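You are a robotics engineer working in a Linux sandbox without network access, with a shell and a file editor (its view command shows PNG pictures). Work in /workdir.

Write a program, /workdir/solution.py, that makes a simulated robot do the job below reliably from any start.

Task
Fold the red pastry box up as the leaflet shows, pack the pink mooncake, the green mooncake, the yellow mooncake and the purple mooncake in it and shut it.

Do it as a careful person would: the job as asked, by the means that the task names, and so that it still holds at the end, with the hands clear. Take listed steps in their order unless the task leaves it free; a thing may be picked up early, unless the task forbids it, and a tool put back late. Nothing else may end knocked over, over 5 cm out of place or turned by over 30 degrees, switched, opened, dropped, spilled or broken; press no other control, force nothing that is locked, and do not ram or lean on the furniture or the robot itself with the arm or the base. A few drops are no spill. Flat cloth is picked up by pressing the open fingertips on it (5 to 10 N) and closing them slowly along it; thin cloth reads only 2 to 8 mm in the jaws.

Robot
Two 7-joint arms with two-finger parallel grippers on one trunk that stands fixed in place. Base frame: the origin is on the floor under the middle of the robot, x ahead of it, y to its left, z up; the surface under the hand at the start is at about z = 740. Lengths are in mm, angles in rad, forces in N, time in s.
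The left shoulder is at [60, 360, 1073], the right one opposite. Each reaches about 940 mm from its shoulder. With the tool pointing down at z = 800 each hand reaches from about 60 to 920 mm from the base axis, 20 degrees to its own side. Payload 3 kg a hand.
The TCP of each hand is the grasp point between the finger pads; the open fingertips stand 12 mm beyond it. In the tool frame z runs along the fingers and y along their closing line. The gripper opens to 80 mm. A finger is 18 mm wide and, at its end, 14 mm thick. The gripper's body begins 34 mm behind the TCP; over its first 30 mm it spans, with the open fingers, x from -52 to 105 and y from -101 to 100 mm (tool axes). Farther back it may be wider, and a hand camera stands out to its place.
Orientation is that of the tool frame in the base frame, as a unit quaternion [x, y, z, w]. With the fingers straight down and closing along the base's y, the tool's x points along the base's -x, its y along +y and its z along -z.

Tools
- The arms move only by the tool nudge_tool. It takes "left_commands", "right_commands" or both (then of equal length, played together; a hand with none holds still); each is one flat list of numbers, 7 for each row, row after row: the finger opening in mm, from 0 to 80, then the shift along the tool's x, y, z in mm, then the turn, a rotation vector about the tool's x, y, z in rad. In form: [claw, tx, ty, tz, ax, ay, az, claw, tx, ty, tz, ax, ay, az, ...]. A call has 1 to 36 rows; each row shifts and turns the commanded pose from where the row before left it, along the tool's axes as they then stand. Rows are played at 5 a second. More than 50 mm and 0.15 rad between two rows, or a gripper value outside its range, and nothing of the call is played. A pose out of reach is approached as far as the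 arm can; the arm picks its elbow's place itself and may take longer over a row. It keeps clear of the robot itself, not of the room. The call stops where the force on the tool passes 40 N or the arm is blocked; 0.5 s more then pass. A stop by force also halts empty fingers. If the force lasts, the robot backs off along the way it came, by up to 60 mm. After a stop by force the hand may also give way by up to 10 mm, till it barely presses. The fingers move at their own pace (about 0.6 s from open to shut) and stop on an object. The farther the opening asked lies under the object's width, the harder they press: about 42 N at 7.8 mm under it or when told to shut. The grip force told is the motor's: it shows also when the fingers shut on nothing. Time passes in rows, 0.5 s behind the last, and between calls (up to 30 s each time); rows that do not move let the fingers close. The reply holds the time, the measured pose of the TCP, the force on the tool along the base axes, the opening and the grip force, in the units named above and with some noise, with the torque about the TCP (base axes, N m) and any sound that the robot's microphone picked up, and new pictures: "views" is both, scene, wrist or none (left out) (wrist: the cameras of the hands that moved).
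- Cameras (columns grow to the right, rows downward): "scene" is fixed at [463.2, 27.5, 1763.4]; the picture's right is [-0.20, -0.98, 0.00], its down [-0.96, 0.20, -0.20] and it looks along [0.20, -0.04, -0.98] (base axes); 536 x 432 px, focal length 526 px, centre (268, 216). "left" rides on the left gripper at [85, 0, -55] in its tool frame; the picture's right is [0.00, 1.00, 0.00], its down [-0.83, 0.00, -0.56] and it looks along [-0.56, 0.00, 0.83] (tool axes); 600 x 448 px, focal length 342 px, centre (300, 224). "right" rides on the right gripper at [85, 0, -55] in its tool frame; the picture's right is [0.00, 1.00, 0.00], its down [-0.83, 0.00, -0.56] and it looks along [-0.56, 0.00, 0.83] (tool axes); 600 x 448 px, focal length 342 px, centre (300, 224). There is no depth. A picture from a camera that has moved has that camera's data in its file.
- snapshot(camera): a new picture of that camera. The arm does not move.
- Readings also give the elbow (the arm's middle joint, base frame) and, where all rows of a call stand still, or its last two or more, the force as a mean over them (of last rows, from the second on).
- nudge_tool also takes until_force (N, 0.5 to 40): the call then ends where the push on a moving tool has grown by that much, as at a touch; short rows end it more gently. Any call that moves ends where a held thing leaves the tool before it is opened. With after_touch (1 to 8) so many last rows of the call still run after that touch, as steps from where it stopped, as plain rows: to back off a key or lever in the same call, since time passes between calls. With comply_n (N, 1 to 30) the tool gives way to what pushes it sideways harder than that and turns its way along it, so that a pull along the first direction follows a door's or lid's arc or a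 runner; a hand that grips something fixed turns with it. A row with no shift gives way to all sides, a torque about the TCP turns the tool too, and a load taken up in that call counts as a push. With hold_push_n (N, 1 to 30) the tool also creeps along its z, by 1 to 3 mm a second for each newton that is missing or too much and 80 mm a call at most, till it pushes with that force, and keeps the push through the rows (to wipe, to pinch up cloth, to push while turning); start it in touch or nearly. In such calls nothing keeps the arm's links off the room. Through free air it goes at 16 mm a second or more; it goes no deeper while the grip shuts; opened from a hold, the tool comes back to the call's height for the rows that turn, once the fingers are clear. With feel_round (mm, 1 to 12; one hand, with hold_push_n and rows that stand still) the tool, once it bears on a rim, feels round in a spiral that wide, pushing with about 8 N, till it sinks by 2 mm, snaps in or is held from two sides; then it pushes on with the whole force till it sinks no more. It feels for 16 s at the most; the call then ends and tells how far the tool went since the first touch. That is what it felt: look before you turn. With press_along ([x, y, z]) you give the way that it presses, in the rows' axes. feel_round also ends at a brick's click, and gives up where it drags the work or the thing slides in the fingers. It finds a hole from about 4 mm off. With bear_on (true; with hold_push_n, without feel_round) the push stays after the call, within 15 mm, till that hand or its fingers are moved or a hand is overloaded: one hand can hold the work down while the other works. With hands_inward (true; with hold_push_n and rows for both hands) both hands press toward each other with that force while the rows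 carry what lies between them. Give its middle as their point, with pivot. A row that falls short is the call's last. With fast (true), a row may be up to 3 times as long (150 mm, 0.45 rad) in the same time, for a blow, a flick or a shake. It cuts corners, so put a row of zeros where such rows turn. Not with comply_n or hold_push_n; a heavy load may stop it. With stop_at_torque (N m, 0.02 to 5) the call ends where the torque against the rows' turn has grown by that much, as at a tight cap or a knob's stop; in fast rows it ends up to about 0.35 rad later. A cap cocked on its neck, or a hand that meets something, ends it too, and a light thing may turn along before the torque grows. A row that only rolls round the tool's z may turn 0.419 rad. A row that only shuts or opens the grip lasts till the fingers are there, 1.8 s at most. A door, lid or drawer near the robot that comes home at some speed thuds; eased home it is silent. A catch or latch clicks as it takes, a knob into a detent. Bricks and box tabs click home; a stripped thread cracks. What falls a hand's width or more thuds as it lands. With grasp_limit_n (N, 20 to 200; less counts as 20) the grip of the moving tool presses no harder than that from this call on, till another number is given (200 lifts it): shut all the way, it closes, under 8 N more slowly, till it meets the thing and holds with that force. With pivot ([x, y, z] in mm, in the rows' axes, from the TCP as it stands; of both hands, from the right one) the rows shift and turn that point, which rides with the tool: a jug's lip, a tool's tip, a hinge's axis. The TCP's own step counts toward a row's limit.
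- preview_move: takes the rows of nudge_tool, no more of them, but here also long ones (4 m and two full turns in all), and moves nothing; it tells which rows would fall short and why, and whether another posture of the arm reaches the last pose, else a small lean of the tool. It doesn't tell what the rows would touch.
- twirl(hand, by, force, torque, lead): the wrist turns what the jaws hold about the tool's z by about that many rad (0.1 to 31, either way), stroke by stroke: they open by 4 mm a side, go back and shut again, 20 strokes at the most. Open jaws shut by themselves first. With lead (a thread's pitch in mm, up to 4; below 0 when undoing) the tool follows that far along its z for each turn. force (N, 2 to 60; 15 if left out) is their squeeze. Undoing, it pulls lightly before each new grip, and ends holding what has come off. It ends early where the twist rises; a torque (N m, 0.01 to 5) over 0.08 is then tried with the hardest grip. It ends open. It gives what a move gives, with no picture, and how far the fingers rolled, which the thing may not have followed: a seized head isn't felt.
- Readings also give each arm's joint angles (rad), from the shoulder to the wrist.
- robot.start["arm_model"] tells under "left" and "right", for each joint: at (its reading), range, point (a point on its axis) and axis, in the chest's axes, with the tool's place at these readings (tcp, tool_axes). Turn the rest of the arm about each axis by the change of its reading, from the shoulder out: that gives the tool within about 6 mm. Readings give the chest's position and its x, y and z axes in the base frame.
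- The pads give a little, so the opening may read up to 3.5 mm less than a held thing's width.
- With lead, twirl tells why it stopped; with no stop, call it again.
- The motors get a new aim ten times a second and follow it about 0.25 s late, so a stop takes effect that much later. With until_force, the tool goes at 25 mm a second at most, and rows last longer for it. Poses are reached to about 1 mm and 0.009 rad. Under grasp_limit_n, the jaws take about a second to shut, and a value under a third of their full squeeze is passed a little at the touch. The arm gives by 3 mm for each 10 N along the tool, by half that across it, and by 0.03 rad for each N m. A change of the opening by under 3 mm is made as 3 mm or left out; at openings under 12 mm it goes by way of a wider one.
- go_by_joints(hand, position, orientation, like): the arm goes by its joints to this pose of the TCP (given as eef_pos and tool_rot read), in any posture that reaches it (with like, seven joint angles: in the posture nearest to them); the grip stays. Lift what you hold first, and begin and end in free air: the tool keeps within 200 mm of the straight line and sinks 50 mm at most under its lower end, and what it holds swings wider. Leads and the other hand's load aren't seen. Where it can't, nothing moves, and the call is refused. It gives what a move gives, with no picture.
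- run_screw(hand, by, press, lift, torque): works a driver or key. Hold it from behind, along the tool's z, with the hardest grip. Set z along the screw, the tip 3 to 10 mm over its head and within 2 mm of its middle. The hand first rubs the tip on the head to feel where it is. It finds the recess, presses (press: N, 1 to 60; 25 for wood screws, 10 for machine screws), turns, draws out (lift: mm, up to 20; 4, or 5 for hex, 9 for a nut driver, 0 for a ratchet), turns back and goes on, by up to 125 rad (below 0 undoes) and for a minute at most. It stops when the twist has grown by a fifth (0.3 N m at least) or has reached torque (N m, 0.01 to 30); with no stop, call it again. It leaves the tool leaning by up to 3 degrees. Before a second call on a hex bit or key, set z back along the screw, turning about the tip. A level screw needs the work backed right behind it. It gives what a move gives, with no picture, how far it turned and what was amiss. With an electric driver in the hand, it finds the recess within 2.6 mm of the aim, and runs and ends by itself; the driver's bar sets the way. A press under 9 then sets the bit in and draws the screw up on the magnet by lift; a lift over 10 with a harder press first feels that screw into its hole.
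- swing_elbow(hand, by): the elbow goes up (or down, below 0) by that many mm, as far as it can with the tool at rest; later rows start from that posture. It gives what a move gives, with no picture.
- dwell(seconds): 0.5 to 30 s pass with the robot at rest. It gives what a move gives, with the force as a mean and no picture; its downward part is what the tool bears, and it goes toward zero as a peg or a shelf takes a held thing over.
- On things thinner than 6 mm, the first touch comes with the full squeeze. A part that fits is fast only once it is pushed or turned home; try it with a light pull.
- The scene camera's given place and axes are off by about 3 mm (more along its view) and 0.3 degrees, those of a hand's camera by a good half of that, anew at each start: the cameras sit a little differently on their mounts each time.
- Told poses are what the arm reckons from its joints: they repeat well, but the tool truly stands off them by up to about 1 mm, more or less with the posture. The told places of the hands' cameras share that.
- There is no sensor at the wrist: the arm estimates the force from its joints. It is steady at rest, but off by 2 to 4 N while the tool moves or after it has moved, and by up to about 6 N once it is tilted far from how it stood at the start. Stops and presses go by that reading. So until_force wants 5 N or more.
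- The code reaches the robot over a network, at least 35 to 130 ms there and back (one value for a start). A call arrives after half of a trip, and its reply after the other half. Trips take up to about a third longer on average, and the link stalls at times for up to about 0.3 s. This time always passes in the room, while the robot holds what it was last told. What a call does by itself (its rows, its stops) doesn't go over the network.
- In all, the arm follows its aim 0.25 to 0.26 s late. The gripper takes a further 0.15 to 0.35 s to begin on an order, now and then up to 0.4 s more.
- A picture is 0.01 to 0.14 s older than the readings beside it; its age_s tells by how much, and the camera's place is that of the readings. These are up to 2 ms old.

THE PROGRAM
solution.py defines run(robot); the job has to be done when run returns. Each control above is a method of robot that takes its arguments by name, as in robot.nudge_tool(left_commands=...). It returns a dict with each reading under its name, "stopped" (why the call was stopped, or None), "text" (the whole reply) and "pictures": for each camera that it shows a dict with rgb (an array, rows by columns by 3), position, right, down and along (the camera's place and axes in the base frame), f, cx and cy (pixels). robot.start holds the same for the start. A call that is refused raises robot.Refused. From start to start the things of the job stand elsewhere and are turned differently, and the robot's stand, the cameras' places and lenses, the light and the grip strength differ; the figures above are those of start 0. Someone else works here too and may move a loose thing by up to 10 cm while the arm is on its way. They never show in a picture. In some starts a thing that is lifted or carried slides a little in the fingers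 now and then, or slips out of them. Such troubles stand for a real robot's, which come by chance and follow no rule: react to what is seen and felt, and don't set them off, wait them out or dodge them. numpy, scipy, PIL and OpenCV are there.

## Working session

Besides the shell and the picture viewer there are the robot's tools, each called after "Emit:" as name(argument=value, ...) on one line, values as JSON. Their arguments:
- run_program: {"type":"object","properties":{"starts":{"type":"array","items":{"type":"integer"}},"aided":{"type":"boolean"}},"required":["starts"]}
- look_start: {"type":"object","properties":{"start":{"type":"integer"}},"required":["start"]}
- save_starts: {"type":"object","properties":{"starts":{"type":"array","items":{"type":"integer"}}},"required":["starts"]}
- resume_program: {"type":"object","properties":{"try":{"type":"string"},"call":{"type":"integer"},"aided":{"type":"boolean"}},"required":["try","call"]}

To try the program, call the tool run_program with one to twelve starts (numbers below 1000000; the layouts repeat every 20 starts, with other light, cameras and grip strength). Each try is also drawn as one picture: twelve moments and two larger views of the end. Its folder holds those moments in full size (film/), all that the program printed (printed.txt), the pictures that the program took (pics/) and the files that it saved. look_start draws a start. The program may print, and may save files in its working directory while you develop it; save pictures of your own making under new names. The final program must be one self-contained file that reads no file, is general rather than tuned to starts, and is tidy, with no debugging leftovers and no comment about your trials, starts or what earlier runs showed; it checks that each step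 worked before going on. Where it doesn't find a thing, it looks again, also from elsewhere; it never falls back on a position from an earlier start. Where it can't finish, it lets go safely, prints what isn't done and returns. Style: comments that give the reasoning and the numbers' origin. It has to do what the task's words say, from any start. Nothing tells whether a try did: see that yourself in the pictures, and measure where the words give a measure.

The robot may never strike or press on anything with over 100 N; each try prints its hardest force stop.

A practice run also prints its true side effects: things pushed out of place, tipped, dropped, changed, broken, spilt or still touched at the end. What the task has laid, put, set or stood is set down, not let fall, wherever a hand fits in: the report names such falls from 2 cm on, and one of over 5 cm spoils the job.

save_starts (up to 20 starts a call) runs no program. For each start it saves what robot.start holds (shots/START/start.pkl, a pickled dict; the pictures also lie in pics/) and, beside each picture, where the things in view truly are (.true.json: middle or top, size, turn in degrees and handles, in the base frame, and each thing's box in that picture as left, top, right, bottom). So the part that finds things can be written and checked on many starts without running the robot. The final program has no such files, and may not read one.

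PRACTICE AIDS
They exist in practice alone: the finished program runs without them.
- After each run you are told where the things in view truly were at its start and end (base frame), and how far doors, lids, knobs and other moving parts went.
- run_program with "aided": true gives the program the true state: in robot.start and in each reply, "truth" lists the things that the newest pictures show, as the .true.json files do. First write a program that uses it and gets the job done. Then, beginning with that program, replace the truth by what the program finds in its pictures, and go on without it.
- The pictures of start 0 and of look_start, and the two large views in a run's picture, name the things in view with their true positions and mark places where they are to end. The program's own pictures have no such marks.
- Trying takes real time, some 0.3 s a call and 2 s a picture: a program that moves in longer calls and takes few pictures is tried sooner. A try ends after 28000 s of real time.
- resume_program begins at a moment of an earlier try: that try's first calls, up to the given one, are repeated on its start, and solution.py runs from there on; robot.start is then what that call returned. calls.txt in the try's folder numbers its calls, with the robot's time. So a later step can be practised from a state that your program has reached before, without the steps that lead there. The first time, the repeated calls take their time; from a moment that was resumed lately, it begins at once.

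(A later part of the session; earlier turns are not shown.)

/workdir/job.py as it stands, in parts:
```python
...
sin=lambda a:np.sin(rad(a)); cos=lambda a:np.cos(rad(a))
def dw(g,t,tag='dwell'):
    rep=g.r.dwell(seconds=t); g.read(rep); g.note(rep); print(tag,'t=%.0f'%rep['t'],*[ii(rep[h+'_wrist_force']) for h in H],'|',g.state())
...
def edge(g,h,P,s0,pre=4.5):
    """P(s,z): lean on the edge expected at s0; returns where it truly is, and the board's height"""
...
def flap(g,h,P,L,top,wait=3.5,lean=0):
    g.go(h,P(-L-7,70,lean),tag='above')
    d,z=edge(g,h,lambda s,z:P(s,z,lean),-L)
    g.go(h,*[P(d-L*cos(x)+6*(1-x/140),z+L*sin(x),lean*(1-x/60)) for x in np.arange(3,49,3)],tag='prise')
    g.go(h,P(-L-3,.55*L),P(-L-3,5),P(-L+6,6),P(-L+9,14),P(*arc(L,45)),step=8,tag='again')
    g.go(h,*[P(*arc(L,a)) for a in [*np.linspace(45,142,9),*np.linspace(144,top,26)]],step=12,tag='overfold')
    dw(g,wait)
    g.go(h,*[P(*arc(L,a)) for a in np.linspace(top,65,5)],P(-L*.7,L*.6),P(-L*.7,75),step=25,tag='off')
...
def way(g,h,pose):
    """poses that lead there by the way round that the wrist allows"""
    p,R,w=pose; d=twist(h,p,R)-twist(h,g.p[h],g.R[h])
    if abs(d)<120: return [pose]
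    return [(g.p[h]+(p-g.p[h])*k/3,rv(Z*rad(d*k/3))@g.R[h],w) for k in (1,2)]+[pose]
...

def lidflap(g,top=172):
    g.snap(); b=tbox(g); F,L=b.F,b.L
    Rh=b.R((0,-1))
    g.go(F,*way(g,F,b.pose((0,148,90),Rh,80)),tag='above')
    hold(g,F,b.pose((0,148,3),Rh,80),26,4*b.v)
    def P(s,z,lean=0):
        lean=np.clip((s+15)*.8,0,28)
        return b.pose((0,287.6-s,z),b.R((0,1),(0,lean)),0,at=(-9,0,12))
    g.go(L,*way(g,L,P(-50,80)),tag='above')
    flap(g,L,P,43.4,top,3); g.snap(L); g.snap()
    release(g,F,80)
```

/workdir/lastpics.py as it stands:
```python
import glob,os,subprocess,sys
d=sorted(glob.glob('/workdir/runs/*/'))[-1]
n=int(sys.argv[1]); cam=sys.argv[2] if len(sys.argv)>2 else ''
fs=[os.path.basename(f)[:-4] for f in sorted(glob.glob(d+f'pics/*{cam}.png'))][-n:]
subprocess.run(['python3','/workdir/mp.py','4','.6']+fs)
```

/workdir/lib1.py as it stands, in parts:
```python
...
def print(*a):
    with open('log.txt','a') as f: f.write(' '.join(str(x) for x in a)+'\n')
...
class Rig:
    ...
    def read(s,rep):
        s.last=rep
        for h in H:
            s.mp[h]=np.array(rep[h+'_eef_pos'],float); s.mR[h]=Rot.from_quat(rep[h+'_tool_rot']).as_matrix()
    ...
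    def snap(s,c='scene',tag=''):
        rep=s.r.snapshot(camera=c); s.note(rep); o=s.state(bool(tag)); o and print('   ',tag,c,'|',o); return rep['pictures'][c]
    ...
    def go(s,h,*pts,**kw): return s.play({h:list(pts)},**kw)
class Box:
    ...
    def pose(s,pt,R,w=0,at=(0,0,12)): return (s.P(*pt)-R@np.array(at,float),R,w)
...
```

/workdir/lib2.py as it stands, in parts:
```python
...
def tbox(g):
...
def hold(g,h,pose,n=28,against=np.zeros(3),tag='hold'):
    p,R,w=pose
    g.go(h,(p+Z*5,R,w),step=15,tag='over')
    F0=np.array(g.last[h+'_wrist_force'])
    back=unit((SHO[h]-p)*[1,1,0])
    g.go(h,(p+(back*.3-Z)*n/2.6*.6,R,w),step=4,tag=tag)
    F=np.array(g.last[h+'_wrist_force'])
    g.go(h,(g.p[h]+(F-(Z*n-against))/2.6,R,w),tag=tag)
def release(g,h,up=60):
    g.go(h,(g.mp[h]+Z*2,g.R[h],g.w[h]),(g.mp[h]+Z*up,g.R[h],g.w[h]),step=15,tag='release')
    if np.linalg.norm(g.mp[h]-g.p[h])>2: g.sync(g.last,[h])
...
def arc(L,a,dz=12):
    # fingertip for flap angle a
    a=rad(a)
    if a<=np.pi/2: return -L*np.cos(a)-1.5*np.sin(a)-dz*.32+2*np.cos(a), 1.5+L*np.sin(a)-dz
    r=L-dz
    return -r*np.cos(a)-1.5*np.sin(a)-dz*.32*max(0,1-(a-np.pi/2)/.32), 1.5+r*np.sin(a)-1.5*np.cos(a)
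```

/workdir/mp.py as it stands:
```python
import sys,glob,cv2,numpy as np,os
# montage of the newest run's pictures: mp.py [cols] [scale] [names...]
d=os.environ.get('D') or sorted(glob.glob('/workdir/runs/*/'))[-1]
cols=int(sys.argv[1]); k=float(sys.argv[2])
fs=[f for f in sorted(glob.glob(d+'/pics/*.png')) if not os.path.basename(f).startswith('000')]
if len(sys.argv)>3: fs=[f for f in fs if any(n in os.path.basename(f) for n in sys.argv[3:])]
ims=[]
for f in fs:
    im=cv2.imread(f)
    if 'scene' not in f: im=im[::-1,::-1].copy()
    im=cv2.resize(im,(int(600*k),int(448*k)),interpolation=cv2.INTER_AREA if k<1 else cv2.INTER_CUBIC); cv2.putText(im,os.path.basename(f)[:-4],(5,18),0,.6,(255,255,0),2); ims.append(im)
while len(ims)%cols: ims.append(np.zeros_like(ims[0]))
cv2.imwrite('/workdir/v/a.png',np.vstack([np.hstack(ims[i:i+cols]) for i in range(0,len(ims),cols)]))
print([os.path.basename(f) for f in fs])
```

Emit:
resume_program(try="028_start3", call=130, aided=true)

```text
start 3: the program ran to its end; ended at 300 s after 47 calls; force stops 0; side effects: none; picture: runs/030_start3/film.png
truly, at the start (base frame, mm): red pastry box middle [587.0, 116.0, 750.0], turned 180.0 degrees; pink mooncake middle [513.0, 362.0, 760.0], turned 149.0 degrees; red pastry box inside top [587.0, 114.0, 752.0], turned 180.0 degrees; green mooncake middle [546.0, -371.0, 757.0], turned -61.0 degrees; yellow mooncake middle [737.0, 293.0, 760.0], turned -5.0 degrees; purple mooncake middle [748.0, -278.0, 759.0], turned -95.0 degrees; red pastry box lid flap middle [585.0, -194.0, 750.0], turned to 0.0 degrees (shut 90.0, open 0.0); red pastry box right lid wing middle [493.0, -98.0, 750.0], turned to 0.0 degrees (shut 90.0, open 0.0); red pastry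 box lid middle [585.0, -95.0, 750.0], turned to 0.0 degrees (shut 90.0, open 0.0); red pastry box left lid wing middle [678.0, -99.0, 750.0], turned to 0.0 degrees (shut 90.0, open 0.0); red pastry box right back ear middle [483.0, 9.0, 750.0], turned to 0.0 degrees (shut 90.0, open 0.0); red pastry box back wall middle [586.0, 8.0, 750.0], turned to -0.0 degrees (shut 90.0, open 0.0); red pastry box right front ear middle [484.0, 224.0, 750.0], turned to -0.0 degrees (shut 90.0, open 0.0); maple pastry board middle [586.0, 22.0, 744.0], turned -90.0 degrees; red pastry box inner wall middle [588.0, 283.0, 750.0], turned to 0.0 degrees (shut 90.0, open 0.0); red pastry box wall top middle [588.0, 254.0, 750.0], turned to 0.0 degrees (shut 90.0, open 0.0)
truly, at the end (base frame, mm): red pastry box middle [547.0, 108.0, 751.0], turned 179.0 degrees; green mooncake middle [547.0, -373.0, 757.0], turned -61.0 degrees; yellow mooncake middle [738.0, 293.0, 760.0], turned -5.0 degrees; purple mooncake middle [751.0, -278.0, 758.0], turned -96.0 degrees; red pastry box lid flap middle [542.0, -201.0, 751.0], turned to 0.8 degrees (shut 90.0, open 0.0); red pastry box back wall middle [545.0, 0.0, 751.0], turned to -0.0 degrees (shut 90.0, open 0.0); red pastry box right back ear middle [498.0, 26.0, 777.0], turned to 80.2 degrees (shut 90.0, open 0.0); red pastry box left back ear middle [593.0, 24.0, 777.0], turned to 80.6 degrees (shut 90.0, open 0.0); red pastry box lid middle [543.0, -103.0, 750.0], turned to 0.0 degrees (shut 90.0, open 0.0); red pastry box right lid wing middle [473.0, -105.0, 771.0], turned to 95.4 degrees (shut 90.0, open 0.0); red pastry box left lid wing middle [614.0, -108.0, 771.0], turned to 93.5 degrees (shut 90.0, open 0.0); maple pastry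 board middle [587.0, 22.0, 744.0], turned -90.0 degrees; pastry box leaflet middle [934.0, -58.0, 873.0], turned -80.0 degrees
truly, parts that move: red pastry box lid flap turns from 90 (shut) to 0 (open) degrees: 0 at the start, -0.1 to 0.9 on the way, 0.8 at the end; red pastry box right lid wing turns from 90 (shut) to 0 (open) degrees: 0 at the start, 0 to 163.4 on the way, 95.4 at the end; red pastry box lid turns from 90 (shut) to 0 (open) degrees: 0 at the start, -1.6 to 0.1 on the way, 0 at the end; red pastry box left lid wing turns from 90 (shut) to 0 (open) degrees: 0 at the start, 0 to 160.3 on the way, 93.5 at the end; red pastry box right back ear turns from 90 (shut) to 0 (open) degrees: 0 at the start, 0 to 80.2 on the way, 80.2 at the end; red pastry box back wall turns from 90 (shut) to 0 (open) degrees: -0 at the start, -0.4 to 0.3 on the way, -0 at the end; red pastry box right front ear turns from 90 (shut) to 0 (open) degrees: -0 at the start, -0 to 89.6 on the way, 89.6 at the end; red pastry box inner wall turns from 90 (shut) to 0 (open) degrees: 0 at the start, 0 to 89.5 on the way, 89.5 at the end
```

```bash
cd /workdir; ./lg; python3 lastpics.py 8
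```

```text
/workdir/runs/030_start3/
     scene | IW=90 WT=90 FW=90 rFE=90 rBE=80 lBE=81 rS=90 lS=91 box=548,111,750,179,t0
above t=201 r e0,-1,-1 F0,-1,2 | 
over t=203 r e1,0,-1 F0,-1,4 | 
hold t=204 r e2,0,10 F-1,3,30 | 
hold t=205 r e4,-1,10 F4,0,29 | 
above t=208 l e0,0,1 F1,1,-1 (r d[ 4.1 -0.8  9.7] F[ 3.3  0.1 28.7]) | 
above t=209 l e0,0,0 F0,0,0 (r d[ 4.1 -0.8  9.7] F[ 3.2  0.  28.5]) | 
over t=210 l e0,0,0 F1,0,-1 (r d[ 4.  -0.8  9.7] F[ 3.   0.3 29.1]) | 
board t=211 l e0,0,1 F2,0,-1 (r d[ 4.  -0.8  9.7] F[ 3.1  0.2 28.6]) | 
edge t=213 l e-7,0,0 F-18,7,4 (r d[ 3.9 -0.9  9.7] F[ 3.7 -0.3 27.8]) | 
edge at -3.9316617235709828 -0.8999999999999773
prise t=217 l e0,0,1 F0,0,-2 (r d[ 4.8 -1.5  9.4] F[ 4.9  1.1 30.3]) | rW=7 box=555,110,750,178,t0
again t=220 l e-3,-1,0 F-7,1,-3 (r d[ 4.9 -1.8  9.4] F[ 5.5  0.6 29.3]) | rW=24
overfold t=227 l e1,-1,4 F2,0,3 (r d[ 3.4 -0.8  9.5] F[ 3.1  0.6 29.5]) | rW=163 box=549,110,750,179,t0
dwell t=231 2,0,3 3,0,30 | 
off t=233 l e-1,0,1 F1,0,-2 (r d[ 3.3 -0.9  9.5] F[ 2.7  0.  29.4]) | rW=95
above t=236 l e-1,-1,1 F0,1,-1 (r d[ 3.2 -0.9  9.5] F[ 2.4  0.3 30.1]) | 
over t=237 l e-1,-1,2 F0,0,0 (r d[ 3.2 -1.   9.5] F[ 2.6  0.5 29.7]) | 
board t=238 l e0,-1,2 F-1,0,1 (r d[ 3.2 -1.   9.5] F[ 2.4  0.2 29.9]) | 
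edge t=240 l e3,0,2 F9,0,-1 (r d[ 2.8 -0.9  9.4] F[ 0.9  0.  30.9]) | lW=2 box=547,110,751,179,t0
edge t=241 l e3,1,3 F11,2,0 (r d[ 2.4 -1.   9.4] F[-0.3 -0.8 31.7]) | box=545,110,751,179,t0
edge at 1.4810535809424579 0.35460300146746704
prise t=245 l e2,1,3 F7,3,-3 (r d[ 1.9 -1.1  9.2] F[-2.1 -1.2 30.3]) | lW=46 box=541,110,751,180,t1
again t=248 l e-1,-1,2 F2,0,-2 (r d[ 2.1 -1.1  9.3] F[-1.3 -0.6 30. ]) | lW=36 LID=-2 box=543,110,751,180,t1
overfold t=256 l e-1,-2,5 F-1,-1,4 (r d[ 2.2 -1.   9.3] F[-1.  -0.5 30.4]) | lW=160 LID=0
dwell t=259 0,-1,4 -1,0,30 | 
off t=261 l e-1,-1,2 F0,0,-1 (r d[ 2.4 -1.   9.3] F[-1.  -0.2 31.6]) | lW=94 box=545,110,750,179,t0
release t=263 r e0,0,-2 F1,-2,-1 | 
above t=265 l e-1,0,2 F0,0,-1 | 
over t=268 l e0,0,1 F0,0,-1 | 
hold t=269 l e0,-1,6 F-3,1,9 | 
hold t=269 l e1,0,12 F-4,7,23 | 
above t=271 r e0,0,-1 F0,1,3 (l d[ 1.3 -0.1 12.3] F[-3.3  5.6 22.3]) | box=547,109,750,179,t0
above t=272 r e0,0,-1 F1,-1,2 (l d[ 1.3 -0.2 12.3] F[-3.   5.8 22.1]) | 
over t=273 r e0,0,0 F2,0,1 (l d[ 1.4 -0.3 12.3] F[-4.3  5.7 23.6]) | 
board t=275 r e0,0,2 F-2,0,9 (l d[ 1.4 -0.4 12.3] F[-2.5  4.6 21.7]) | 
edge t=277 r e0,-4,0 F-1,-9,3 (l d[ 1.5 -0.5 12.3] F[-2.5  4.9 22. ]) | 
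edge at -0.700678538229198 0.6000000000000227
prise t=280 r e0,-1,-1 F1,-1,1 (l d[ 1.5 -0.4 12.4] F[-2.5  4.4 22. ]) | 
again t=283 r e0,0,-1 F1,-1,0 (l d[ 1.5 -0.6 12.4] F[-1.8  3.6 21.4]) | 
overfold t=291 r e0,-2,4 F-2,-4,15 (l d[ 1.3 -1.  12.3] F[-1.   2.5 20.7]) | 
dwell t=294 -1,2,21 -2,-4,14 | 
off t=298 r e1,-1,-1 F0,0,0 (l d[ 1.4 -1.2 12.3] F[-1.3  2.1 21. ]) | 
release t=300 l e-1,0,1 F0,0,-2 | 
['166_scene.png', '183_left.png', '196_left.png', '197_scene.png', '199_scene.png', '216_right.png', '217_scene.png']
```

```bash
cd /workdir; grep -E "^(16[3-9]|17[0-2]) " runs/030_start3/calls.txt; cat > solution.py <<'E'
import sys
sys.path.insert(0,'/workdir')
from job import *
def run(robot):
    g=Rig(robot); g.goon=1; g.snap(); b=tbox(g); F,L=b.F,b.L; h=L
    for w,lean,pre,dz,st in ((0,0,6,-1,3),(0,0,9,-1,3),(0,4,6,-1,3),(0,-5,6,-1,3),(60,0,6,-1,3),(60,0,9,-1,3),(0,0,6,-1,1),(60,4,6,-1,3)):
        R=b.R((0,1),(0,lean))
        P=lambda s,z: b.pose((0,287.6-s,z+max(0,18*sin(lean))),R,w,at=(-9,0,12))
        g.go(h,P(-50,20),P(-50,20),P(-50,5),step=25); e0=g.mp[h][2]-g.p[h][2]
        g.go(h,P(-50,-2-e0),step=1.7); z=-2-e0+g.mp[h][2]-g.p[h][2]-e0+dz
        g.go(h,P(-43.4+pre,z),step=1.5,tag=f'{w,lean,pre,dz,st} z{z:.1f} e0 {e0:.1f}')
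        g.go(h,*[P(-43.4*cos(x)+pre,z+43.4*sin(x)) for x in np.arange(st,16,st)],tag='   prise')
        print('      FL',g.snap(h) and g.T['FL']['now'],g.T['LID']['now'])
        g.go(h,P(-52,14),step=5)
E
```

```text
163 268.6 s nudge_tool
164 269.4 s nudge_tool
165 271.3 s nudge_tool
166 272.2 s nudge_tool
167 273.3 s nudge_tool
168 274.7 s nudge_tool
169 276.6 s nudge_tool
170 280.4 s nudge_tool
171 283.1 s nudge_tool
172 290.7 s nudge_tool
```

Emit:
resume_program(try="030_start3", call=166, aided=true)

```text
start 3: the program ran to its end; ended at 340 s after 49 calls; force stops 0; side effects: pastry box lid is still touched; picture: runs/031_start3/film.png
truly, at the start (base frame, mm): red pastry box middle [587.0, 116.0, 750.0], turned 180.0 degrees; pink mooncake middle [513.0, 362.0, 760.0], turned 149.0 degrees; red pastry box inside top [587.0, 114.0, 752.0], turned 180.0 degrees; green mooncake middle [546.0, -371.0, 757.0], turned -61.0 degrees; yellow mooncake middle [737.0, 293.0, 760.0], turned -5.0 degrees; purple mooncake middle [748.0, -278.0, 759.0], turned -95.0 degrees; red pastry box lid flap middle [585.0, -194.0, 750.0], turned to 0.0 degrees (shut 90.0, open 0.0); red pastry box right lid wing middle [493.0, -98.0, 750.0], turned to 0.0 degrees (shut 90.0, open 0.0); red pastry box lid middle [585.0, -95.0, 750.0], turned to 0.0 degrees (shut 90.0, open 0.0); red pastry box left lid wing middle [678.0, -99.0, 750.0], turned to 0.0 degrees (shut 90.0, open 0.0); red pastry box right back ear middle [483.0, 9.0, 750.0], turned to 0.0 degrees (shut 90.0, open 0.0); red pastry box back wall middle [586.0, 8.0, 750.0], turned to -0.0 degrees (shut 90.0, open 0.0); red pastry box right front ear middle [484.0, 224.0, 750.0],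 turned to -0.0 degrees (shut 90.0, open 0.0); maple pastry board middle [586.0, 22.0, 744.0], turned -90.0 degrees; red pastry box inner wall middle [588.0, 283.0, 750.0], turned to 0.0 degrees (shut 90.0, open 0.0); red pastry box wall top middle [588.0, 254.0, 750.0], turned to 0.0 degrees (shut 90.0, open 0.0)
truly, at the end (base frame, mm): red pastry box middle [548.0, 109.0, 750.0], turned 179.0 degrees; red pastry box inside top [548.0, 108.0, 752.0], turned 179.0 degrees; green mooncake middle [547.0, -374.0, 757.0], turned -61.0 degrees; yellow mooncake middle [738.0, 293.0, 760.0], turned -5.0 degrees; purple mooncake middle [752.0, -278.0, 758.0], turned -96.0 degrees; red pastry box back wall middle [546.0, 1.0, 750.0], turned to -0.0 degrees (shut 90.0, open 0.0); red pastry box lid flap middle [542.0, -200.0, 751.0], turned to 1.0 degrees (shut 90.0, open 0.0); red pastry box lid middle [544.0, -102.0, 750.0], turned to 0.1 degrees (shut 90.0, open 0.0); maple pastry board middle [587.0, 22.0, 744.0], turned -90.0 degrees; red pastry box left back ear middle [594.0, 25.0, 777.0], turned to 80.6 degrees (shut 90.0, open 0.0); red pastry box right lid wing middle [474.0, -104.0, 771.0], turned to 95.4 degrees (shut 90.0, open 0.0); red pastry box left lid wing middle [615.0, -107.0, 771.0], turned to 93.5 degrees (shut 90.0, open 0.0); red pastry box right side middle [472.0, 111.0, 777.0], turned to 90.4 degrees (shut 90.0, open 0.0); red pastry box left side middle [624.0, 108.0, 777.0], turned to 90.6 degrees (shut 90.0, open 0.0); red pastry box inner wall middle [549.0, 184.0, 777.0], turned to 89.5 degrees (shut 90.0, open 0.0); red pastry box wall top middle [549.0, 188.0, 804.0], turned to 89.7 degrees (shut 90.0, open 0.0)
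truly, parts that move: red pastry box lid flap turns from 90 (shut) to 0 (open) degrees: 0 at the start, -0.1 to 11.7 on the way, 1 at the end; red pastry box right lid wing turns from 90 (shut) to 0 (open) degrees: 0 at the start, 0 to 163.4 on the way, 95.4 at the end; red pastry box lid turns from 90 (shut) to 0 (open) degrees: 0 at the start, -1.6 to 0.1 on the way, 0.1 at the end; red pastry box left lid wing turns from 90 (shut) to 0 (open) degrees: 0 at the start, 0 to 160.3 on the way, 93.5 at the end; red pastry box right back ear turns from 90 (shut) to 0 (open) degrees: 0 at the start, 0 to 80.2 on the way, 80.2 at the end; red pastry box back wall turns from 90 (shut) to 0 (open) degrees: -0 at the start, -0.4 to 0.3 on the way, -0 at the end; red pastry box right front ear turns from 90 (shut) to 0 (open) degrees: -0 at the start, -0 to 89.6 on the way, 89.6 at the end; red pastry box inner wall turns from 90 (shut) to 0 (open) degrees: 0 at the start, 0 to 89.5 on the way, 89.5 at the end
```

```bash
cd /workdir; ./lg; python3 lastpics.py 8
```

```text
/workdir/runs/031_start3/
     scene | IW=90 WT=90 FW=90 rFE=90 lBE=81 rS=90 lS=91 box=547,109,750,179,t0
(0, 0, 6, -1, 3) z0.1 e0 -0.4 t=277 r e0,-6,0 F-1,-17,5 | 
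   prise t=279 r e-1,0,0 F0,0,1 | 
     right | lW=94 rW=95
      FL 0.4 0.1
(0, 0, 9, -1, 3) z-0.5 e0 0.0 t=286 r e0,-8,1 F-1,-21,8 | 
   prise t=287 r e0,0,-1 F0,-1,1 | 
      FL 0.2 0.1
(0, 4, 6, -1, 3) z0.3 e0 -0.8 t=294 r e0,-5,0 F-2,-17,6 | 
   prise t=295 r e-1,0,0 F0,-2,0 | 
      FL 1.1 0.1
(0, -5, 6, -1, 3) z-0.2 e0 -0.4 t=302 r e-1,-7,1 F-3,-16,6 | 
   prise t=303 r e-1,-6,-2 F2,-15,1 | FL=12
      FL 11.7 0.1
(60, 0, 6, -1, 3) z-0.2 e0 -0.4 t=310 r e0,-6,1 F0,-16,4 w59.4,0.0 | FL=-0
   prise t=311 r e0,1,1 F0,-1,1 w59.7,0.0 | 
      FL 0.7 0.1
(60, 0, 9, -1, 3) z-1.2 e0 0.5 t=318 r e0,-9,2 F0,-23,9 w59.7,0.0 | 
   prise t=320 r e-1,0,0 F2,0,1 w59.7,0.2 | 
      FL 0.7 0.1
(0, 0, 6, -1, 1) z-0.6 e0 0.2 t=327 r e-1,-6,1 F0,-15,4 | 
   prise t=330 r e-1,-1,0 F1,1,0 | 
      FL 0.9 0.1
(60, 4, 6, -1, 3) z-1.2 e0 0.6 t=337 r e-1,-6,2 F1,-16,5 w60.2,0.0 | 
   prise t=338 r e-1,0,1 F3,-2,1 w60.5,0.0 | 
      FL 1.0 0.1
['213_right.png', '220_right.png', '226_right.png', '233_right.png', '239_right.png', '246_right.png', '252_right.png', '259_right.png']
```

```bash
cd /workdir; cat > solution.py <<'E'
import sys
sys.path.insert(0,'/workdir')
from job import *
def run(robot):
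    g=Rig(robot); g.goon=1; g.snap(); b=tbox(g); F,L=b.F,b.L; h=L
    for face,leans in (('side',(-3,-7,-12)),('outer',(0,-4,-8))):
      for lean in leans:
        R=b.R((0,1) if face=='side' else (-1,0),(0,lean))
        at=(-9,0,12) if face=='side' else (0,-13.5*np.sign(R[:,1]@b.v),12)
        P=lambda s,z: b.pose((0,287.6-s,z),R,0,at=at)
        g.go(h,P(-50,20),P(-50,20),P(-50,5),step=25); e0=g.mp[h][2]-g.p[h][2]
        g.go(h,P(-50,-2-e0),step=1.7); zb=-2-e0+g.mp[h][2]-g.p[h][2]
        o=f'{face} {lean} zb {zb:.1f}:'
        for pre,dz in ((3.5,-1),(6,-1),(6,.5),(6,1.3)):
            z=zb-e0+dz
            g.go(h,P(-48,z+2),P(-48,z),step=5); g.go(h,P(-43.4+pre,z),step=2); f=g.last[h+'_wrist_force'][1]; zz=g.mp[h][2]-P(0,0)[0][2]-zb
            g.go(h,*[P(-43.4*cos(x)+pre,z+43.4*sin(x)) for x in np.arange(3,16,3)])
            o+=f" [{pre},{dz} z{zz:.1f} F{f:.0f} {g.T['FL']['now']:.0f}]"
            g.go(h,P(-52,14),step=5)
        print(o)
E
```

```text
(no output)
```

Emit:
resume_program(try="030_start3", call=166, aided=true)

```text
start 3: the program ran to its end; ended at 430 s after 109 calls; force stops 0; side effects: pastry box lid is still touched; picture: runs/032_start3/film.png
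truly, at the start (base frame, mm): red pastry box middle [587.0, 116.0, 750.0], turned 180.0 degrees; pink mooncake middle [513.0, 362.0, 760.0], turned 149.0 degrees; red pastry box inside top [587.0, 114.0, 752.0], turned 180.0 degrees; green mooncake middle [546.0, -371.0, 757.0], turned -61.0 degrees; yellow mooncake middle [737.0, 293.0, 760.0], turned -5.0 degrees; purple mooncake middle [748.0, -278.0, 759.0], turned -95.0 degrees; red pastry box lid flap middle [585.0, -194.0, 750.0], turned to 0.0 degrees (shut 90.0, open 0.0); red pastry box right lid wing middle [493.0, -98.0, 750.0], turned to 0.0 degrees (shut 90.0, open 0.0); red pastry box lid middle [585.0, -95.0, 750.0], turned to 0.0 degrees (shut 90.0, open 0.0); red pastry box left lid wing middle [678.0, -99.0, 750.0], turned to 0.0 degrees (shut 90.0, open 0.0); red pastry box right back ear middle [483.0, 9.0, 750.0], turned to 0.0 degrees (shut 90.0, open 0.0); red pastry box back wall middle [586.0, 8.0, 750.0], turned to -0.0 degrees (shut 90.0, open 0.0); red pastry box right front ear middle [484.0, 224.0, 750.0], turned to -0.0 degrees (shut 90.0, open 0.0); maple pastry board middle [586.0, 22.0, 744.0], turned -90.0 degrees; red pastry box inner wall middle [588.0, 283.0, 750.0], turned to 0.0 degrees (shut 90.0, open 0.0); red pastry box wall top middle [588.0, 254.0, 750.0], turned to 0.0 degrees (shut 90.0, open 0.0)
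truly, at the end (base frame, mm): red pastry box middle [547.0, 109.0, 750.0], turned 179.0 degrees; green mooncake middle [547.0, -374.0, 757.0], turned -61.0 degrees; yellow mooncake middle [738.0, 292.0, 760.0], turned -5.0 degrees; purple mooncake middle [752.0, -278.0, 758.0], turned -96.0 degrees; red pastry box back wall middle [546.0, 0.0, 750.0], turned to -0.0 degrees (shut 90.0, open 0.0); red pastry box lid flap middle [542.0, -201.0, 750.0], turned to -0.0 degrees (shut 90.0, open 0.0); red pastry box lid middle [544.0, -103.0, 750.0], turned to 0.1 degrees (shut 90.0, open 0.0); maple pastry board middle [587.0, 21.0, 744.0], turned -90.0 degrees; red pastry box right back ear middle [499.0, 26.0, 777.0], turned to 80.2 degrees (shut 90.0, open 0.0); red pastry box left back ear middle [593.0, 25.0, 777.0], turned to 80.6 degrees (shut 90.0, open 0.0); red pastry box right lid wing middle [474.0, -105.0, 771.0], turned to 95.3 degrees (shut 90.0, open 0.0); red pastry box left lid wing middle [615.0, -107.0, 771.0], turned to 93.5 degrees (shut 90.0, open 0.0); red pastry box inner wall middle [549.0, 183.0, 777.0], turned to 89.5 degrees (shut 90.0, open 0.0); pastry box leaflet middle [934.0, -58.0, 873.0], turned -80.0 degrees
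truly, parts that move: red pastry box lid flap turns from 90 (shut) to 0 (open) degrees: 0 at the start, 0 to 14.3 on the way, -0 at the end; red pastry box right lid wing turns from 90 (shut) to 0 (open) degrees: 0 at the start, 0 to 95.4 on the way, 95.3 at the end; red pastry box lid turns from 90 (shut) to 0 (open) degrees: 0 at the start, 0 to 0.1 on the way, 0.1 at the end; red pastry box left lid wing turns from 90 (shut) to 0 (open) degrees: 0 at the start, 0 to 93.5 on the way, 93.5 at the end; red pastry box right back ear turns from 90 (shut) to 0 (open) degrees: 0 at the start, 0 to 80.2 on the way, 80.2 at the end; red pastry box back wall turns from 90 (shut) to 0 (open) degrees: -0 at the start, -0 to -0 on the way, -0 at the end; red pastry box right front ear turns from 90 (shut) to 0 (open) degrees: -0 at the start, -0 to -0 on the way, -0 at the end; red pastry box inner wall turns from 90 (shut) to 0 (open) degrees: 0 at the start, 0 to 89.5 on the way, 89.5 at the end
```

```bash
cd /workdir; ./lg
```

```text
/workdir/runs/032_start3/
     scene | IW=90 lW=94 rW=95 rBE=80 lBE=81 box=547,109,750,179,t0
side -3 zb 0.6: [3.5,-1 z-0.2 F-11 0] [6,-1 z-0.1 F-16 11] [6,0.5 z-0.1 F-15 -0] [6,1.3 z0.9 F-15 -0]
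side -7 zb 0.3: [3.5,-1 z0.1 F-13 12] [6,-1 z0.3 F-18 10] [6,0.5 z0.5 F-17 13] [6,1.3 z1.1 F-15 14]
side -12 zb 0.5: [3.5,-1 z0.0 F-12 11] [6,-1 z0.0 F-16 12] [6,0.5 z0.9 F-15 13] [6,1.3 z2.8 F2 -0]
outer 0 zb 0.5: [3.5,-1 z0.0 F-11 12] [6,-1 z0.2 F-15 12] [6,0.5 z0.4 F-14 14] [6,1.3 z1.7 F-14 0]
outer -4 zb 0.4: [3.5,-1 z-0.1 F-10 11] [6,-1 z0.1 F-16 11] [6,0.5 z0.1 F-16 14] [6,1.3 z0.7 F-12 14]
outer -8 zb 0.3: [3.5,-1 z0.2 F-10 12] [6,-1 z0.0 F-14 12] [6,0.5 z2.3 F-4 -0] [6,1.3 z2.9 F-4 -0]
```

```bash
cd /workdir; cat > solution.py <<'E'
import sys
sys.path.insert(0,'/workdir')
from job import *
def run(robot):
    g=Rig(robot); g.snap(); b=tbox(g); F,L=b.F,b.L; g.other=1
    def P(s,z,lean=0):
        lean=np.interp(s,[-38,-15,20],[-8,0,28])
        return b.pose((0,287.6-s,z),b.R((0,1),(0,lean)),0,at=(-9,0,12))
    flap(g,L,P,43.4,182,4); g.snap(L); g.snap()
    g.w[F]=80
    release(g,F,80); g.snap(F)
E
```

```text
(no output)
```

Emit:
resume_program(try="030_start3", call=166, aided=true)

```text
start 3: the program ran to its end; ended at 301 s after 14 calls; force stops 0; side effects: none; picture: runs/033_start3/film.png
truly, at the start (base frame, mm): red pastry box middle [587.0, 116.0, 750.0], turned 180.0 degrees; pink mooncake middle [513.0, 362.0, 760.0], turned 149.0 degrees; red pastry box inside top [587.0, 114.0, 752.0], turned 180.0 degrees; green mooncake middle [546.0, -371.0, 757.0], turned -61.0 degrees; yellow mooncake middle [737.0, 293.0, 760.0], turned -5.0 degrees; purple mooncake middle [748.0, -278.0, 759.0], turned -95.0 degrees; red pastry box lid flap middle [585.0, -194.0, 750.0], turned to 0.0 degrees (shut 90.0, open 0.0); red pastry box right lid wing middle [493.0, -98.0, 750.0], turned to 0.0 degrees (shut 90.0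, open 0.0); red pastry box lid middle [585.0, -95.0, 750.0], turned to 0.0 degrees (shut 90.0, open 0.0); red pastry box left lid wing middle [678.0, -99.0, 750.0], turned to 0.0 degrees (shut 90.0, open 0.0); red pastry box right back ear middle [483.0, 9.0, 750.0], turned to 0.0 degrees (shut 90.0, open 0.0); red pastry box back wall middle [586.0, 8.0, 750.0], turned to -0.0 degrees (shut 90.0, open 0.0); red pastry box right front ear middle [484.0, 224.0, 750.0], turned to -0.0 degrees (shut 90.0, open 0.0); maple pastry board middle [586.0, 22.0, 744.0], turned -90.0 degrees; red pastry box inner wall middle [588.0, 283.0, 750.0], turned to 0.0 degrees (shut 90.0, open 0.0); red pastry box wall top middle [588.0, 254.0, 750.0], turned to 0.0 degrees (shut 90.0, open 0.0)
truly, at the end (base frame, mm): red pastry box middle [547.0, 108.0, 751.0], turned 179.0 degrees; green mooncake middle [547.0, -373.0, 757.0], turned -61.0 degrees; yellow mooncake middle [738.0, 293.0, 760.0], turned -5.0 degrees; purple mooncake middle [751.0, -278.0, 758.0], turned -96.0 degrees; red pastry box lid flap middle [542.0, -202.0, 751.0], turned to 0.1 degrees (shut 90.0, open 0.0); red pastry box back wall middle [545.0, 0.0, 751.0], turned to -0.0 degrees (shut 90.0, open 0.0); red pastry box right back ear middle [498.0, 26.0, 777.0], turned to 80.2 degrees (shut 90.0, open 0.0); red pastry box left back ear middle [593.0, 24.0, 777.0], turned to 80.6 degrees (shut 90.0, open 0.0); red pastry box lid middle [544.0, -103.0, 750.0], turned to 0.0 degrees (shut 90.0, open 0.0); red pastry box right lid wing middle [473.0, -106.0, 771.0], turned to 95.4 degrees (shut 90.0, open 0.0); maple pastry board middle [587.0, 22.0, 744.0], turned -90.0 degrees; red pastry box left lid wing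 middle [614.0, -108.0, 771.0], turned to 93.5 degrees (shut 90.0, open 0.0); red pastry box right side middle [470.0, 109.0, 777.0], turned to 90.4 degrees (shut 90.0, open 0.0); red pastry box left side middle [623.0, 107.0, 777.0], turned to 90.6 degrees (shut 90.0, open 0.0); pastry box leaflet middle [934.0, -58.0, 873.0], turned -80.0 degrees
truly, parts that move: red pastry box lid flap turns from 90 (shut) to 0 (open) degrees: 0 at the start, 0 to 0.1 on the way, 0.1 at the end; red pastry box right lid wing turns from 90 (shut) to 0 (open) degrees: 0 at the start, 0 to 95.4 on the way, 95.4 at the end; red pastry box lid turns from 90 (shut) to 0 (open) degrees: 0 at the start, 0 to 0.1 on the way, 0 at the end; red pastry box left lid wing turns from 90 (shut) to 0 (open) degrees: 0 at the start, 0 to 93.5 on the way, 93.5 at the end; red pastry box right back ear turns from 90 (shut) to 0 (open) degrees: 0 at the start, 0 to 80.2 on the way, 80.2 at the end; red pastry box back wall turns from 90 (shut) to 0 (open) degrees: -0 at the start, -0 to -0 on the way, -0 at the end; red pastry box right front ear turns from 90 (shut) to 0 (open) degrees: -0 at the start, -0 to -0 on the way, -0 at the end; red pastry box inner wall turns from 90 (shut) to 0 (open) degrees: 0 at the start, 0 to 89.5 on the way, 89.5 at the end
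```

```bash
cd /workdir; ./lg; python3 lastpics.py 4; tail -3 runs/033*/calls.txt
```

```text
/workdir/runs/033_start3/
     scene | IW=90 lW=94 rW=95 rBE=80 lBE=81 box=547,109,750,179,t0
above t=273 r e0,0,0 F2,0,2 (l d[ 0.1 -0.1  0. ] F[-3.1  5.2 22.4]) | 
over t=274 r e-1,0,0 F0,-2,2 (l d[ 0.1 -0.2  0. ] F[-3.3  4.7 22.5]) | 
board t=276 r e0,0,2 F-1,-3,9 (l d[ 0.2 -0.3  0. ] F[-2.3  4.3 21.4]) | 
edge t=278 r e-1,-4,0 F-1,-9,5 (l d[ 0.2 -0.4  0. ] F[-2.5  4.7 21.9]) | 
edge at -0.3302566078133822 0.5642252664606531
prise t=282 r e-1,0,-1 F0,0,0 (l d[ 0.3 -0.4  0. ] F[-2.2  4.1 21.7]) | 
again t=284 r e0,0,0 F1,1,0 (l d[ 0.3 -0.9  0.1] F[-2.2  3.8 22. ]) | 
overfold t=292 r e-1,-2,10 F-4,-5,29 (l d[ 0.4 -1.2  0.1] F[ 0.   1.9 19.9]) | 
dwell t=296 0,2,20 -2,-5,29 | 
off t=299 r e0,-1,0 F1,0,1 (l d[ 0.6 -1.4  0.1] F[-1.1  2.4 21.4]) | 
release t=301 l e-2,0,-11 F1,1,-2 | 
     left | rS=90 lS=91
['209_scene.png', '220_right.png', '221_scene.png', '223_left.png']
178 299.4 s snapshot
179 301.3 s nudge_tool
180 301.4 s snapshot
```

```bash
cd /workdir; cat > solution.py <<'E'
import sys
sys.path.insert(0,'/workdir')
from job import *
def run(robot):
    g=Rig(robot); g.snap(); b=tbox(g); F,L=b.F,b.L; h=L; l=43.4
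    def P(s,z,lean=0):
        lean=np.interp(s,[-38,-15,20],[-8,0,28])
        return b.pose((0,287.6-s,z),b.R((0,1),(0,lean)),0,at=(-9,0,12))
    g.go(h,P(-l-7,70),tag='above')
    d,z=edge(g,h,P,-l)
    for a in range(0,48,9):
        g.go(h,*[P(d-l*cos(x)+6*(1-x/140),z+l*sin(x)) for x in np.arange(a+3,a+10,3)],tag=f'prise {a+9}'); g.snap(h)
E
```

```text
(no output)
```

Emit:
resume_program(try="030_start3", call=166, aided=true)

```text
start 3: the program ran to its end; ended at 285 s after 17 calls; force stops 0; side effects: pastry box lid is still touched; picture: runs/034_start3/film.png
truly, at the start (base frame, mm): red pastry box middle [587.0, 116.0, 750.0], turned 180.0 degrees; pink mooncake middle [513.0, 362.0, 760.0], turned 149.0 degrees; red pastry box inside top [587.0, 114.0, 752.0], turned 180.0 degrees; green mooncake middle [546.0, -371.0, 757.0], turned -61.0 degrees; yellow mooncake middle [737.0, 293.0, 760.0], turned -5.0 degrees; purple mooncake middle [748.0, -278.0, 759.0], turned -95.0 degrees; red pastry box lid flap middle [585.0, -194.0, 750.0], turned to 0.0 degrees (shut 90.0, open 0.0); red pastry box right lid wing middle [493.0, -98.0, 750.0], turned to 0.0 degrees (shut 90.0, open 0.0); red pastry box lid middle [585.0, -95.0, 750.0], turned to 0.0 degrees (shut 90.0, open 0.0); red pastry box left lid wing middle [678.0, -99.0, 750.0], turned to 0.0 degrees (shut 90.0, open 0.0); red pastry box right back ear middle [483.0, 9.0, 750.0], turned to 0.0 degrees (shut 90.0, open 0.0); red pastry box back wall middle [586.0, 8.0, 750.0], turned to -0.0 degrees (shut 90.0, open 0.0); red pastry box right front ear middle [484.0, 224.0, 750.0], turned to -0.0 degrees (shut 90.0, open 0.0); maple pastry board middle [586.0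, 22.0, 744.0], turned -90.0 degrees; red pastry box inner wall middle [588.0, 283.0, 750.0], turned to 0.0 degrees (shut 90.0, open 0.0); red pastry box wall top middle [588.0, 254.0, 750.0], turned to 0.0 degrees (shut 90.0, open 0.0)
truly, at the end (base frame, mm): red pastry box middle [547.0, 109.0, 750.0], turned 179.0 degrees; green mooncake middle [546.0, -373.0, 757.0], turned -61.0 degrees; yellow mooncake middle [737.0, 293.0, 760.0], turned -5.0 degrees; purple mooncake middle [751.0, -278.0, 758.0], turned -96.0 degrees; red pastry box back wall middle [545.0, 0.0, 750.0], turned to -0.0 degrees (shut 90.0, open 0.0); red pastry box lid flap middle [542.0, -201.0, 750.0], turned to -0.0 degrees (shut 90.0, open 0.0); red pastry box lid middle [543.0, -103.0, 750.0], turned to 0.1 degrees (shut 90.0, open 0.0); maple pastry board middle [587.0, 22.0, 744.0], turned -90.0 degrees; red pastry box right back ear middle [498.0, 26.0, 777.0], turned to 80.2 degrees (shut 90.0, open 0.0); red pastry box left back ear middle [593.0, 25.0, 777.0], turned to 80.6 degrees (shut 90.0, open 0.0); red pastry box right lid wing middle [473.0, -105.0, 771.0], turned to 95.4 degrees (shut 90.0, open 0.0); red pastry box left lid wing middle [614.0, -107.0, 771.0], turned to 93.5 degrees (shut 90.0, open 0.0); red pastry box inner wall middle [548.0, 183.0, 777.0], turned to 89.5 degrees (shut 90.0, open 0.0); pastry box leaflet middle [934.0, -58.0, 873.0], turned -80.0 degrees
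truly, parts that move: red pastry box lid flap turns from 90 (shut) to 0 (open) degrees: 0 at the start, 0 to 6.5 on the way, -0 at the end; red pastry box right lid wing turns from 90 (shut) to 0 (open) degrees: 0 at the start, 0 to 95.4 on the way, 95.4 at the end; red pastry box lid turns from 90 (shut) to 0 (open) degrees: 0 at the start, 0 to 0.1 on the way, 0.1 at the end; red pastry box left lid wing turns from 90 (shut) to 0 (open) degrees: 0 at the start, 0 to 93.5 on the way, 93.5 at the end; red pastry box right back ear turns from 90 (shut) to 0 (open) degrees: 0 at the start, 0 to 80.2 on the way, 80.2 at the end; red pastry box back wall turns from 90 (shut) to 0 (open) degrees: -0 at the start, -0 to -0 on the way, -0 at the end; red pastry box right front ear turns from 90 (shut) to 0 (open) degrees: -0 at the start, -0 to -0 on the way, -0 at the end; red pastry box inner wall turns from 90 (shut) to 0 (open) degrees: 0 at the start, 0 to 89.5 on the way, 89.5 at the end
```

```bash
cd /workdir; ./lg; python3 lastpics.py 8
```

```text
/workdir/runs/034_start3/
     scene | IW=90 lW=94 rW=95 rBE=80 lBE=81 box=547,109,750,179,t0
above t=273 r e0,0,0 F2,0,2 | 
over t=274 r e-1,0,0 F0,-2,2 | 
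board t=276 r e0,0,2 F-1,-3,9 | 
edge t=278 r e-1,-4,0 F-1,-9,5 | 
edge at -0.3302566078133822 0.5642252664606531
prise 9 t=279 r e-1,-6,-2 F0,-12,1 | FL=6
prise 18 t=280 r e0,0,0 F0,0,0 | FL=-0
prise 27 t=282 r e-1,-1,-1 F0,0,0 | 
prise 36 t=283 r e0,0,0 F0,0,1 | 
prise 45 t=284 r e0,0,0 F0,0,1 | 
prise 54 t=285 r e0,-1,0 F2,0,1 | 
['209_scene.png', '215_right.png', '217_right.png', '219_right.png', '221_right.png', '223_right.png', '225_right.png']
```

View /workdir/v/a.png

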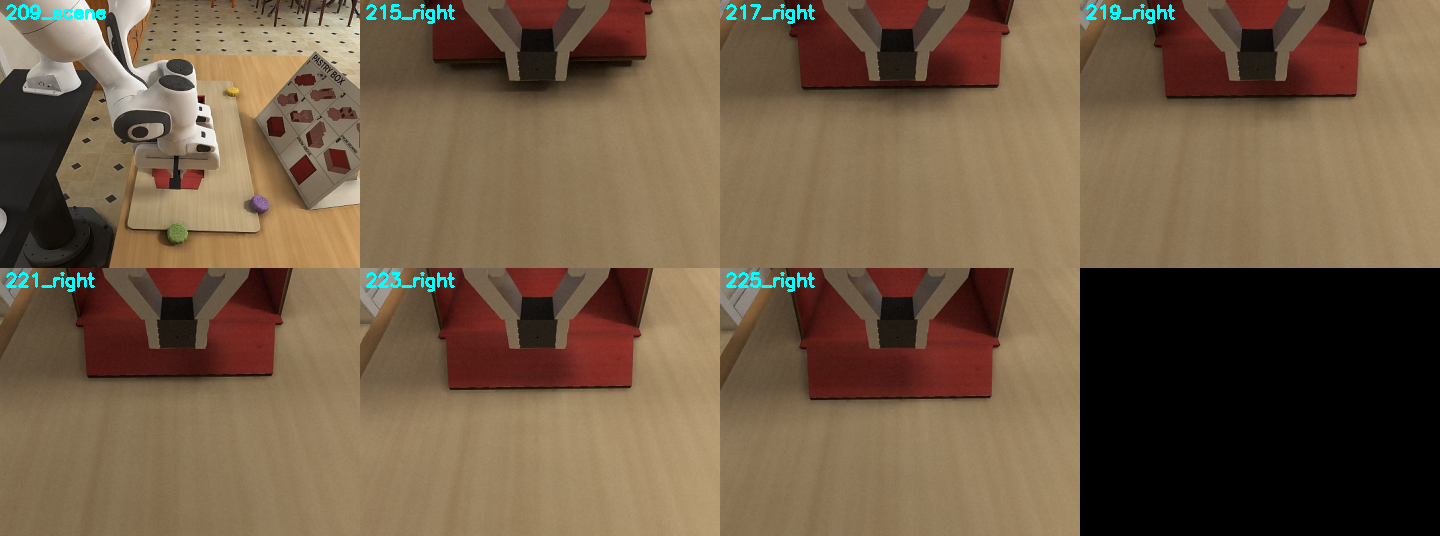

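```bash
cd /workdir; python3 - <<'E'
s=open('job.py').read()
s=s[:s.index('def lidflap')]
s+='''def lidflap(g,top=182,wait=4):
    g.snap(); b=tbox(g); F,L=b.F,b.L; h=L; l=43.4
    Rh=b.R((0,-1))
    g.go(F,*way(g,F,b.pose((0,141,90),Rh,80)),tag='above')
    hold(g,F,b.pose((0,141,3),Rh,80),26,4*b.v)
    def O(s,z,lean=-4):
        R=b.R((-1,0),(0,lean)); return b.pose((0,287.6-s,z),R,0,at=(0,-13.5*np.sign(R[:,1]@b.v),12))
    def P(s,z):
        return b.pose((0,287.6-s,z),b.R((0,1),(0,np.interp(s,[-25,20],[0,28]))),0,at=(-9,0,12))
    g.go(L,*way(g,L,O(-50,80)),tag='above')
    d,z=edge(g,h,O,-l)
    g.go(h,*[O(d-l*cos(x)+6*(1-x/140),z+l*sin(x),np.interp(x,[18,45],[-4,5])) for x in np.arange(3,46,3)],tag='prise')
    g.go(h,O(-l-12,.6*l,5),O(-l-12,50,0),step=15,tag='back')
    g.go(h,P(-l-12,50),P(-l-3,5),step=25,tag='turned')
    g.go(h,P(-l+6,6),P(-l+9,12),P(*arc(l,45)),step=8,tag='again')
    g.go(h,*[P(*arc(l,a)) for a in [*np.linspace(45,142,9),*np.linspace(144,top,26)]],step=12,tag='overfold')
    dw(g,wait)
    g.go(h,*[P(*arc(l,a)) for a in np.linspace(top,65,5)],P(-l*.7,l*.6),P(-l*.7,75),step=25,tag='off')
    g.snap(L); release(g,F,80); g.snap()
'''
open('job.py','w').write(s)
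E
grep -E "^(15[7-9]|16[0-2]) " runs/030_start3/calls.txt; cat > solution.py <<'E'
import sys
sys.path.insert(0,'/workdir')
from job import *
def run(robot):
    g=Rig(robot); g.w['left']=0; lidflap(g)
E
```

```text
157 261.4 s snapshot
158 261.5 s snapshot
159 263.4 s nudge_tool
160 263.5 s snapshot
161 265.0 s nudge_tool
162 267.5 s nudge_tool
```

Emit:
resume_program(try="030_start3", call=160, aided=true)

```text
start 3: the program ran to its end; ended at 303 s after 19 calls; force stops 0; side effects: none; picture: runs/035_start3/film.png
truly, at the start (base frame, mm): red pastry box middle [587.0, 116.0, 750.0], turned 180.0 degrees; pink mooncake middle [513.0, 362.0, 760.0], turned 149.0 degrees; red pastry box inside top [587.0, 114.0, 752.0], turned 180.0 degrees; green mooncake middle [546.0, -371.0, 757.0], turned -61.0 degrees; yellow mooncake middle [737.0, 293.0, 760.0], turned -5.0 degrees; purple mooncake middle [748.0, -278.0, 759.0], turned -95.0 degrees; red pastry box lid flap middle [585.0, -194.0, 750.0], turned to 0.0 degrees (shut 90.0, open 0.0); red pastry box right lid wing middle [493.0, -98.0, 750.0], turned to 0.0 degrees (shut 90.0, open 0.0); red pastry box lid middle [585.0, -95.0, 750.0], turned to 0.0 degrees (shut 90.0, open 0.0); red pastry box left lid wing middle [678.0, -99.0, 750.0], turned to 0.0 degrees (shut 90.0, open 0.0); red pastry box right back ear middle [483.0, 9.0, 750.0], turned to 0.0 degrees (shut 90.0, open 0.0); red pastry box back wall middle [586.0, 8.0, 750.0], turned to -0.0 degrees (shut 90.0, open 0.0); red pastry box right front ear middle [484.0, 224.0, 750.0], turned to -0.0 degrees (shut 90.0, open 0.0); maple pastry board middle [586.0, 22.0, 744.0], turned -90.0 degrees; red pastry box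 inner wall middle [588.0, 283.0, 750.0], turned to 0.0 degrees (shut 90.0, open 0.0); red pastry box wall top middle [588.0, 254.0, 750.0], turned to 0.0 degrees (shut 90.0, open 0.0)
truly, at the end (base frame, mm): red pastry box middle [547.0, 109.0, 751.0], turned 179.0 degrees; red pastry box inside top [547.0, 107.0, 752.0], turned 179.0 degrees; green mooncake middle [547.0, -373.0, 757.0], turned -61.0 degrees; yellow mooncake middle [738.0, 293.0, 760.0], turned -5.0 degrees; purple mooncake middle [752.0, -278.0, 758.0], turned -96.0 degrees; red pastry box lid flap middle [543.0, -174.0, 772.0], turned to 102.2 degrees (shut 90.0, open 0.0); red pastry box back wall middle [546.0, 1.0, 751.0], turned to -0.0 degrees (shut 90.0, open 0.0); red pastry box right back ear middle [499.0, 27.0, 777.0], turned to 80.2 degrees (shut 90.0, open 0.0); red pastry box left back ear middle [594.0, 25.0, 777.0], turned to 80.6 degrees (shut 90.0, open 0.0); red pastry box lid middle [544.0, -102.0, 750.0], turned to 0.0 degrees (shut 90.0, open 0.0); maple pastry board middle [587.0, 22.0, 744.0], turned -90.0 degrees; red pastry box right lid wing middle [474.0, -105.0, 771.0], turned to 95.4 degrees (shut 90.0, open 0.0); red pastry box left lid wing middle [615.0, -107.0, 771.0], turned to 93.5 degrees (shut 90.0, open 0.0); red pastry box right side middle [471.0, 110.0, 777.0], turned to 90.4 degrees (shut 90.0, open 0.0); red pastry box left side middle [624.0, 108.0, 777.0], turned to 90.6 degrees (shut 90.0, open 0.0); red pastry box wall top middle [549.0, 188.0, 804.0], turned to 89.7 degrees (shut 90.0, open 0.0)
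truly, parts that move: red pastry box lid flap turns from 90 (shut) to 0 (open) degrees: 0 at the start, -0.1 to 172 on the way, 102.2 at the end; red pastry box right lid wing turns from 90 (shut) to 0 (open) degrees: 0 at the start, 0 to 163.4 on the way, 95.4 at the end; red pastry box lid turns from 90 (shut) to 0 (open) degrees: 0 at the start, -1.6 to 0.3 on the way, 0 at the end; red pastry box left lid wing turns from 90 (shut) to 0 (open) degrees: 0 at the start, 0 to 160.3 on the way, 93.5 at the end; red pastry box right back ear turns from 90 (shut) to 0 (open) degrees: 0 at the start, 0 to 80.2 on the way, 80.2 at the end; red pastry box back wall turns from 90 (shut) to 0 (open) degrees: -0 at the start, -0.4 to 0.3 on the way, -0 at the end; red pastry box right front ear turns from 90 (shut) to 0 (open) degrees: -0 at the start, -0 to 89.6 on the way, 89.6 at the end; red pastry box inner wall turns from 90 (shut) to 0 (open) degrees: 0 at the start, 0 to 89.5 on the way, 89.5 at the end
```

```bash
cd /workdir; ./lg; python3 lastpics.py 4; tail -3 runs/035*/calls.txt
```

```text
/workdir/runs/035_start3/
     scene | WT=90 lW=94 rW=95 lBE=81 rS=90 lS=91 box=546,110,750,179,t0
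above t=265 l e-1,0,0 F0,0,-1 | IW=90
over t=267 l e-1,0,0 F-1,0,-1 | 
hold t=268 l e0,-1,6 F-1,1,12 | 
hold t=269 l e1,0,12 F-6,8,26 | 
above t=272 r e0,0,1 F2,0,0 | 
over t=273 r e0,1,1 F0,-1,2 | 
board t=274 r e0,1,2 F0,-1,4 | 
edge t=276 r e0,-3,0 F0,-10,2 | 
edge at -0.38659972822078714 0.3875190013363863
prise t=280 r e0,-3,3 F2,-8,8 | FL=47
back t=281 r e-1,0,0 F0,1,-1 | FL=19
turned t=285 r e-1,1,0 F2,0,0 | 
again t=286 r e0,-1,0 F3,-4,0 | FL=39
overfold t=294 r e0,-2,11 F-6,-7,32 | FL=172 box=548,109,750,179,t0
dwell t=298 0,4,23 -5,-7,32 | 
off t=301 r e-1,0,1 F2,-1,0 | FL=102
     right | rBE=80
release t=303 l e0,0,0 F0,-1,-2 | 
['201_scene.png', '202_scene.png', '220_right.png', '222_scene.png']
177 301.1 s snapshot
178 303.1 s nudge_tool
179 303.1 s snapshot
```

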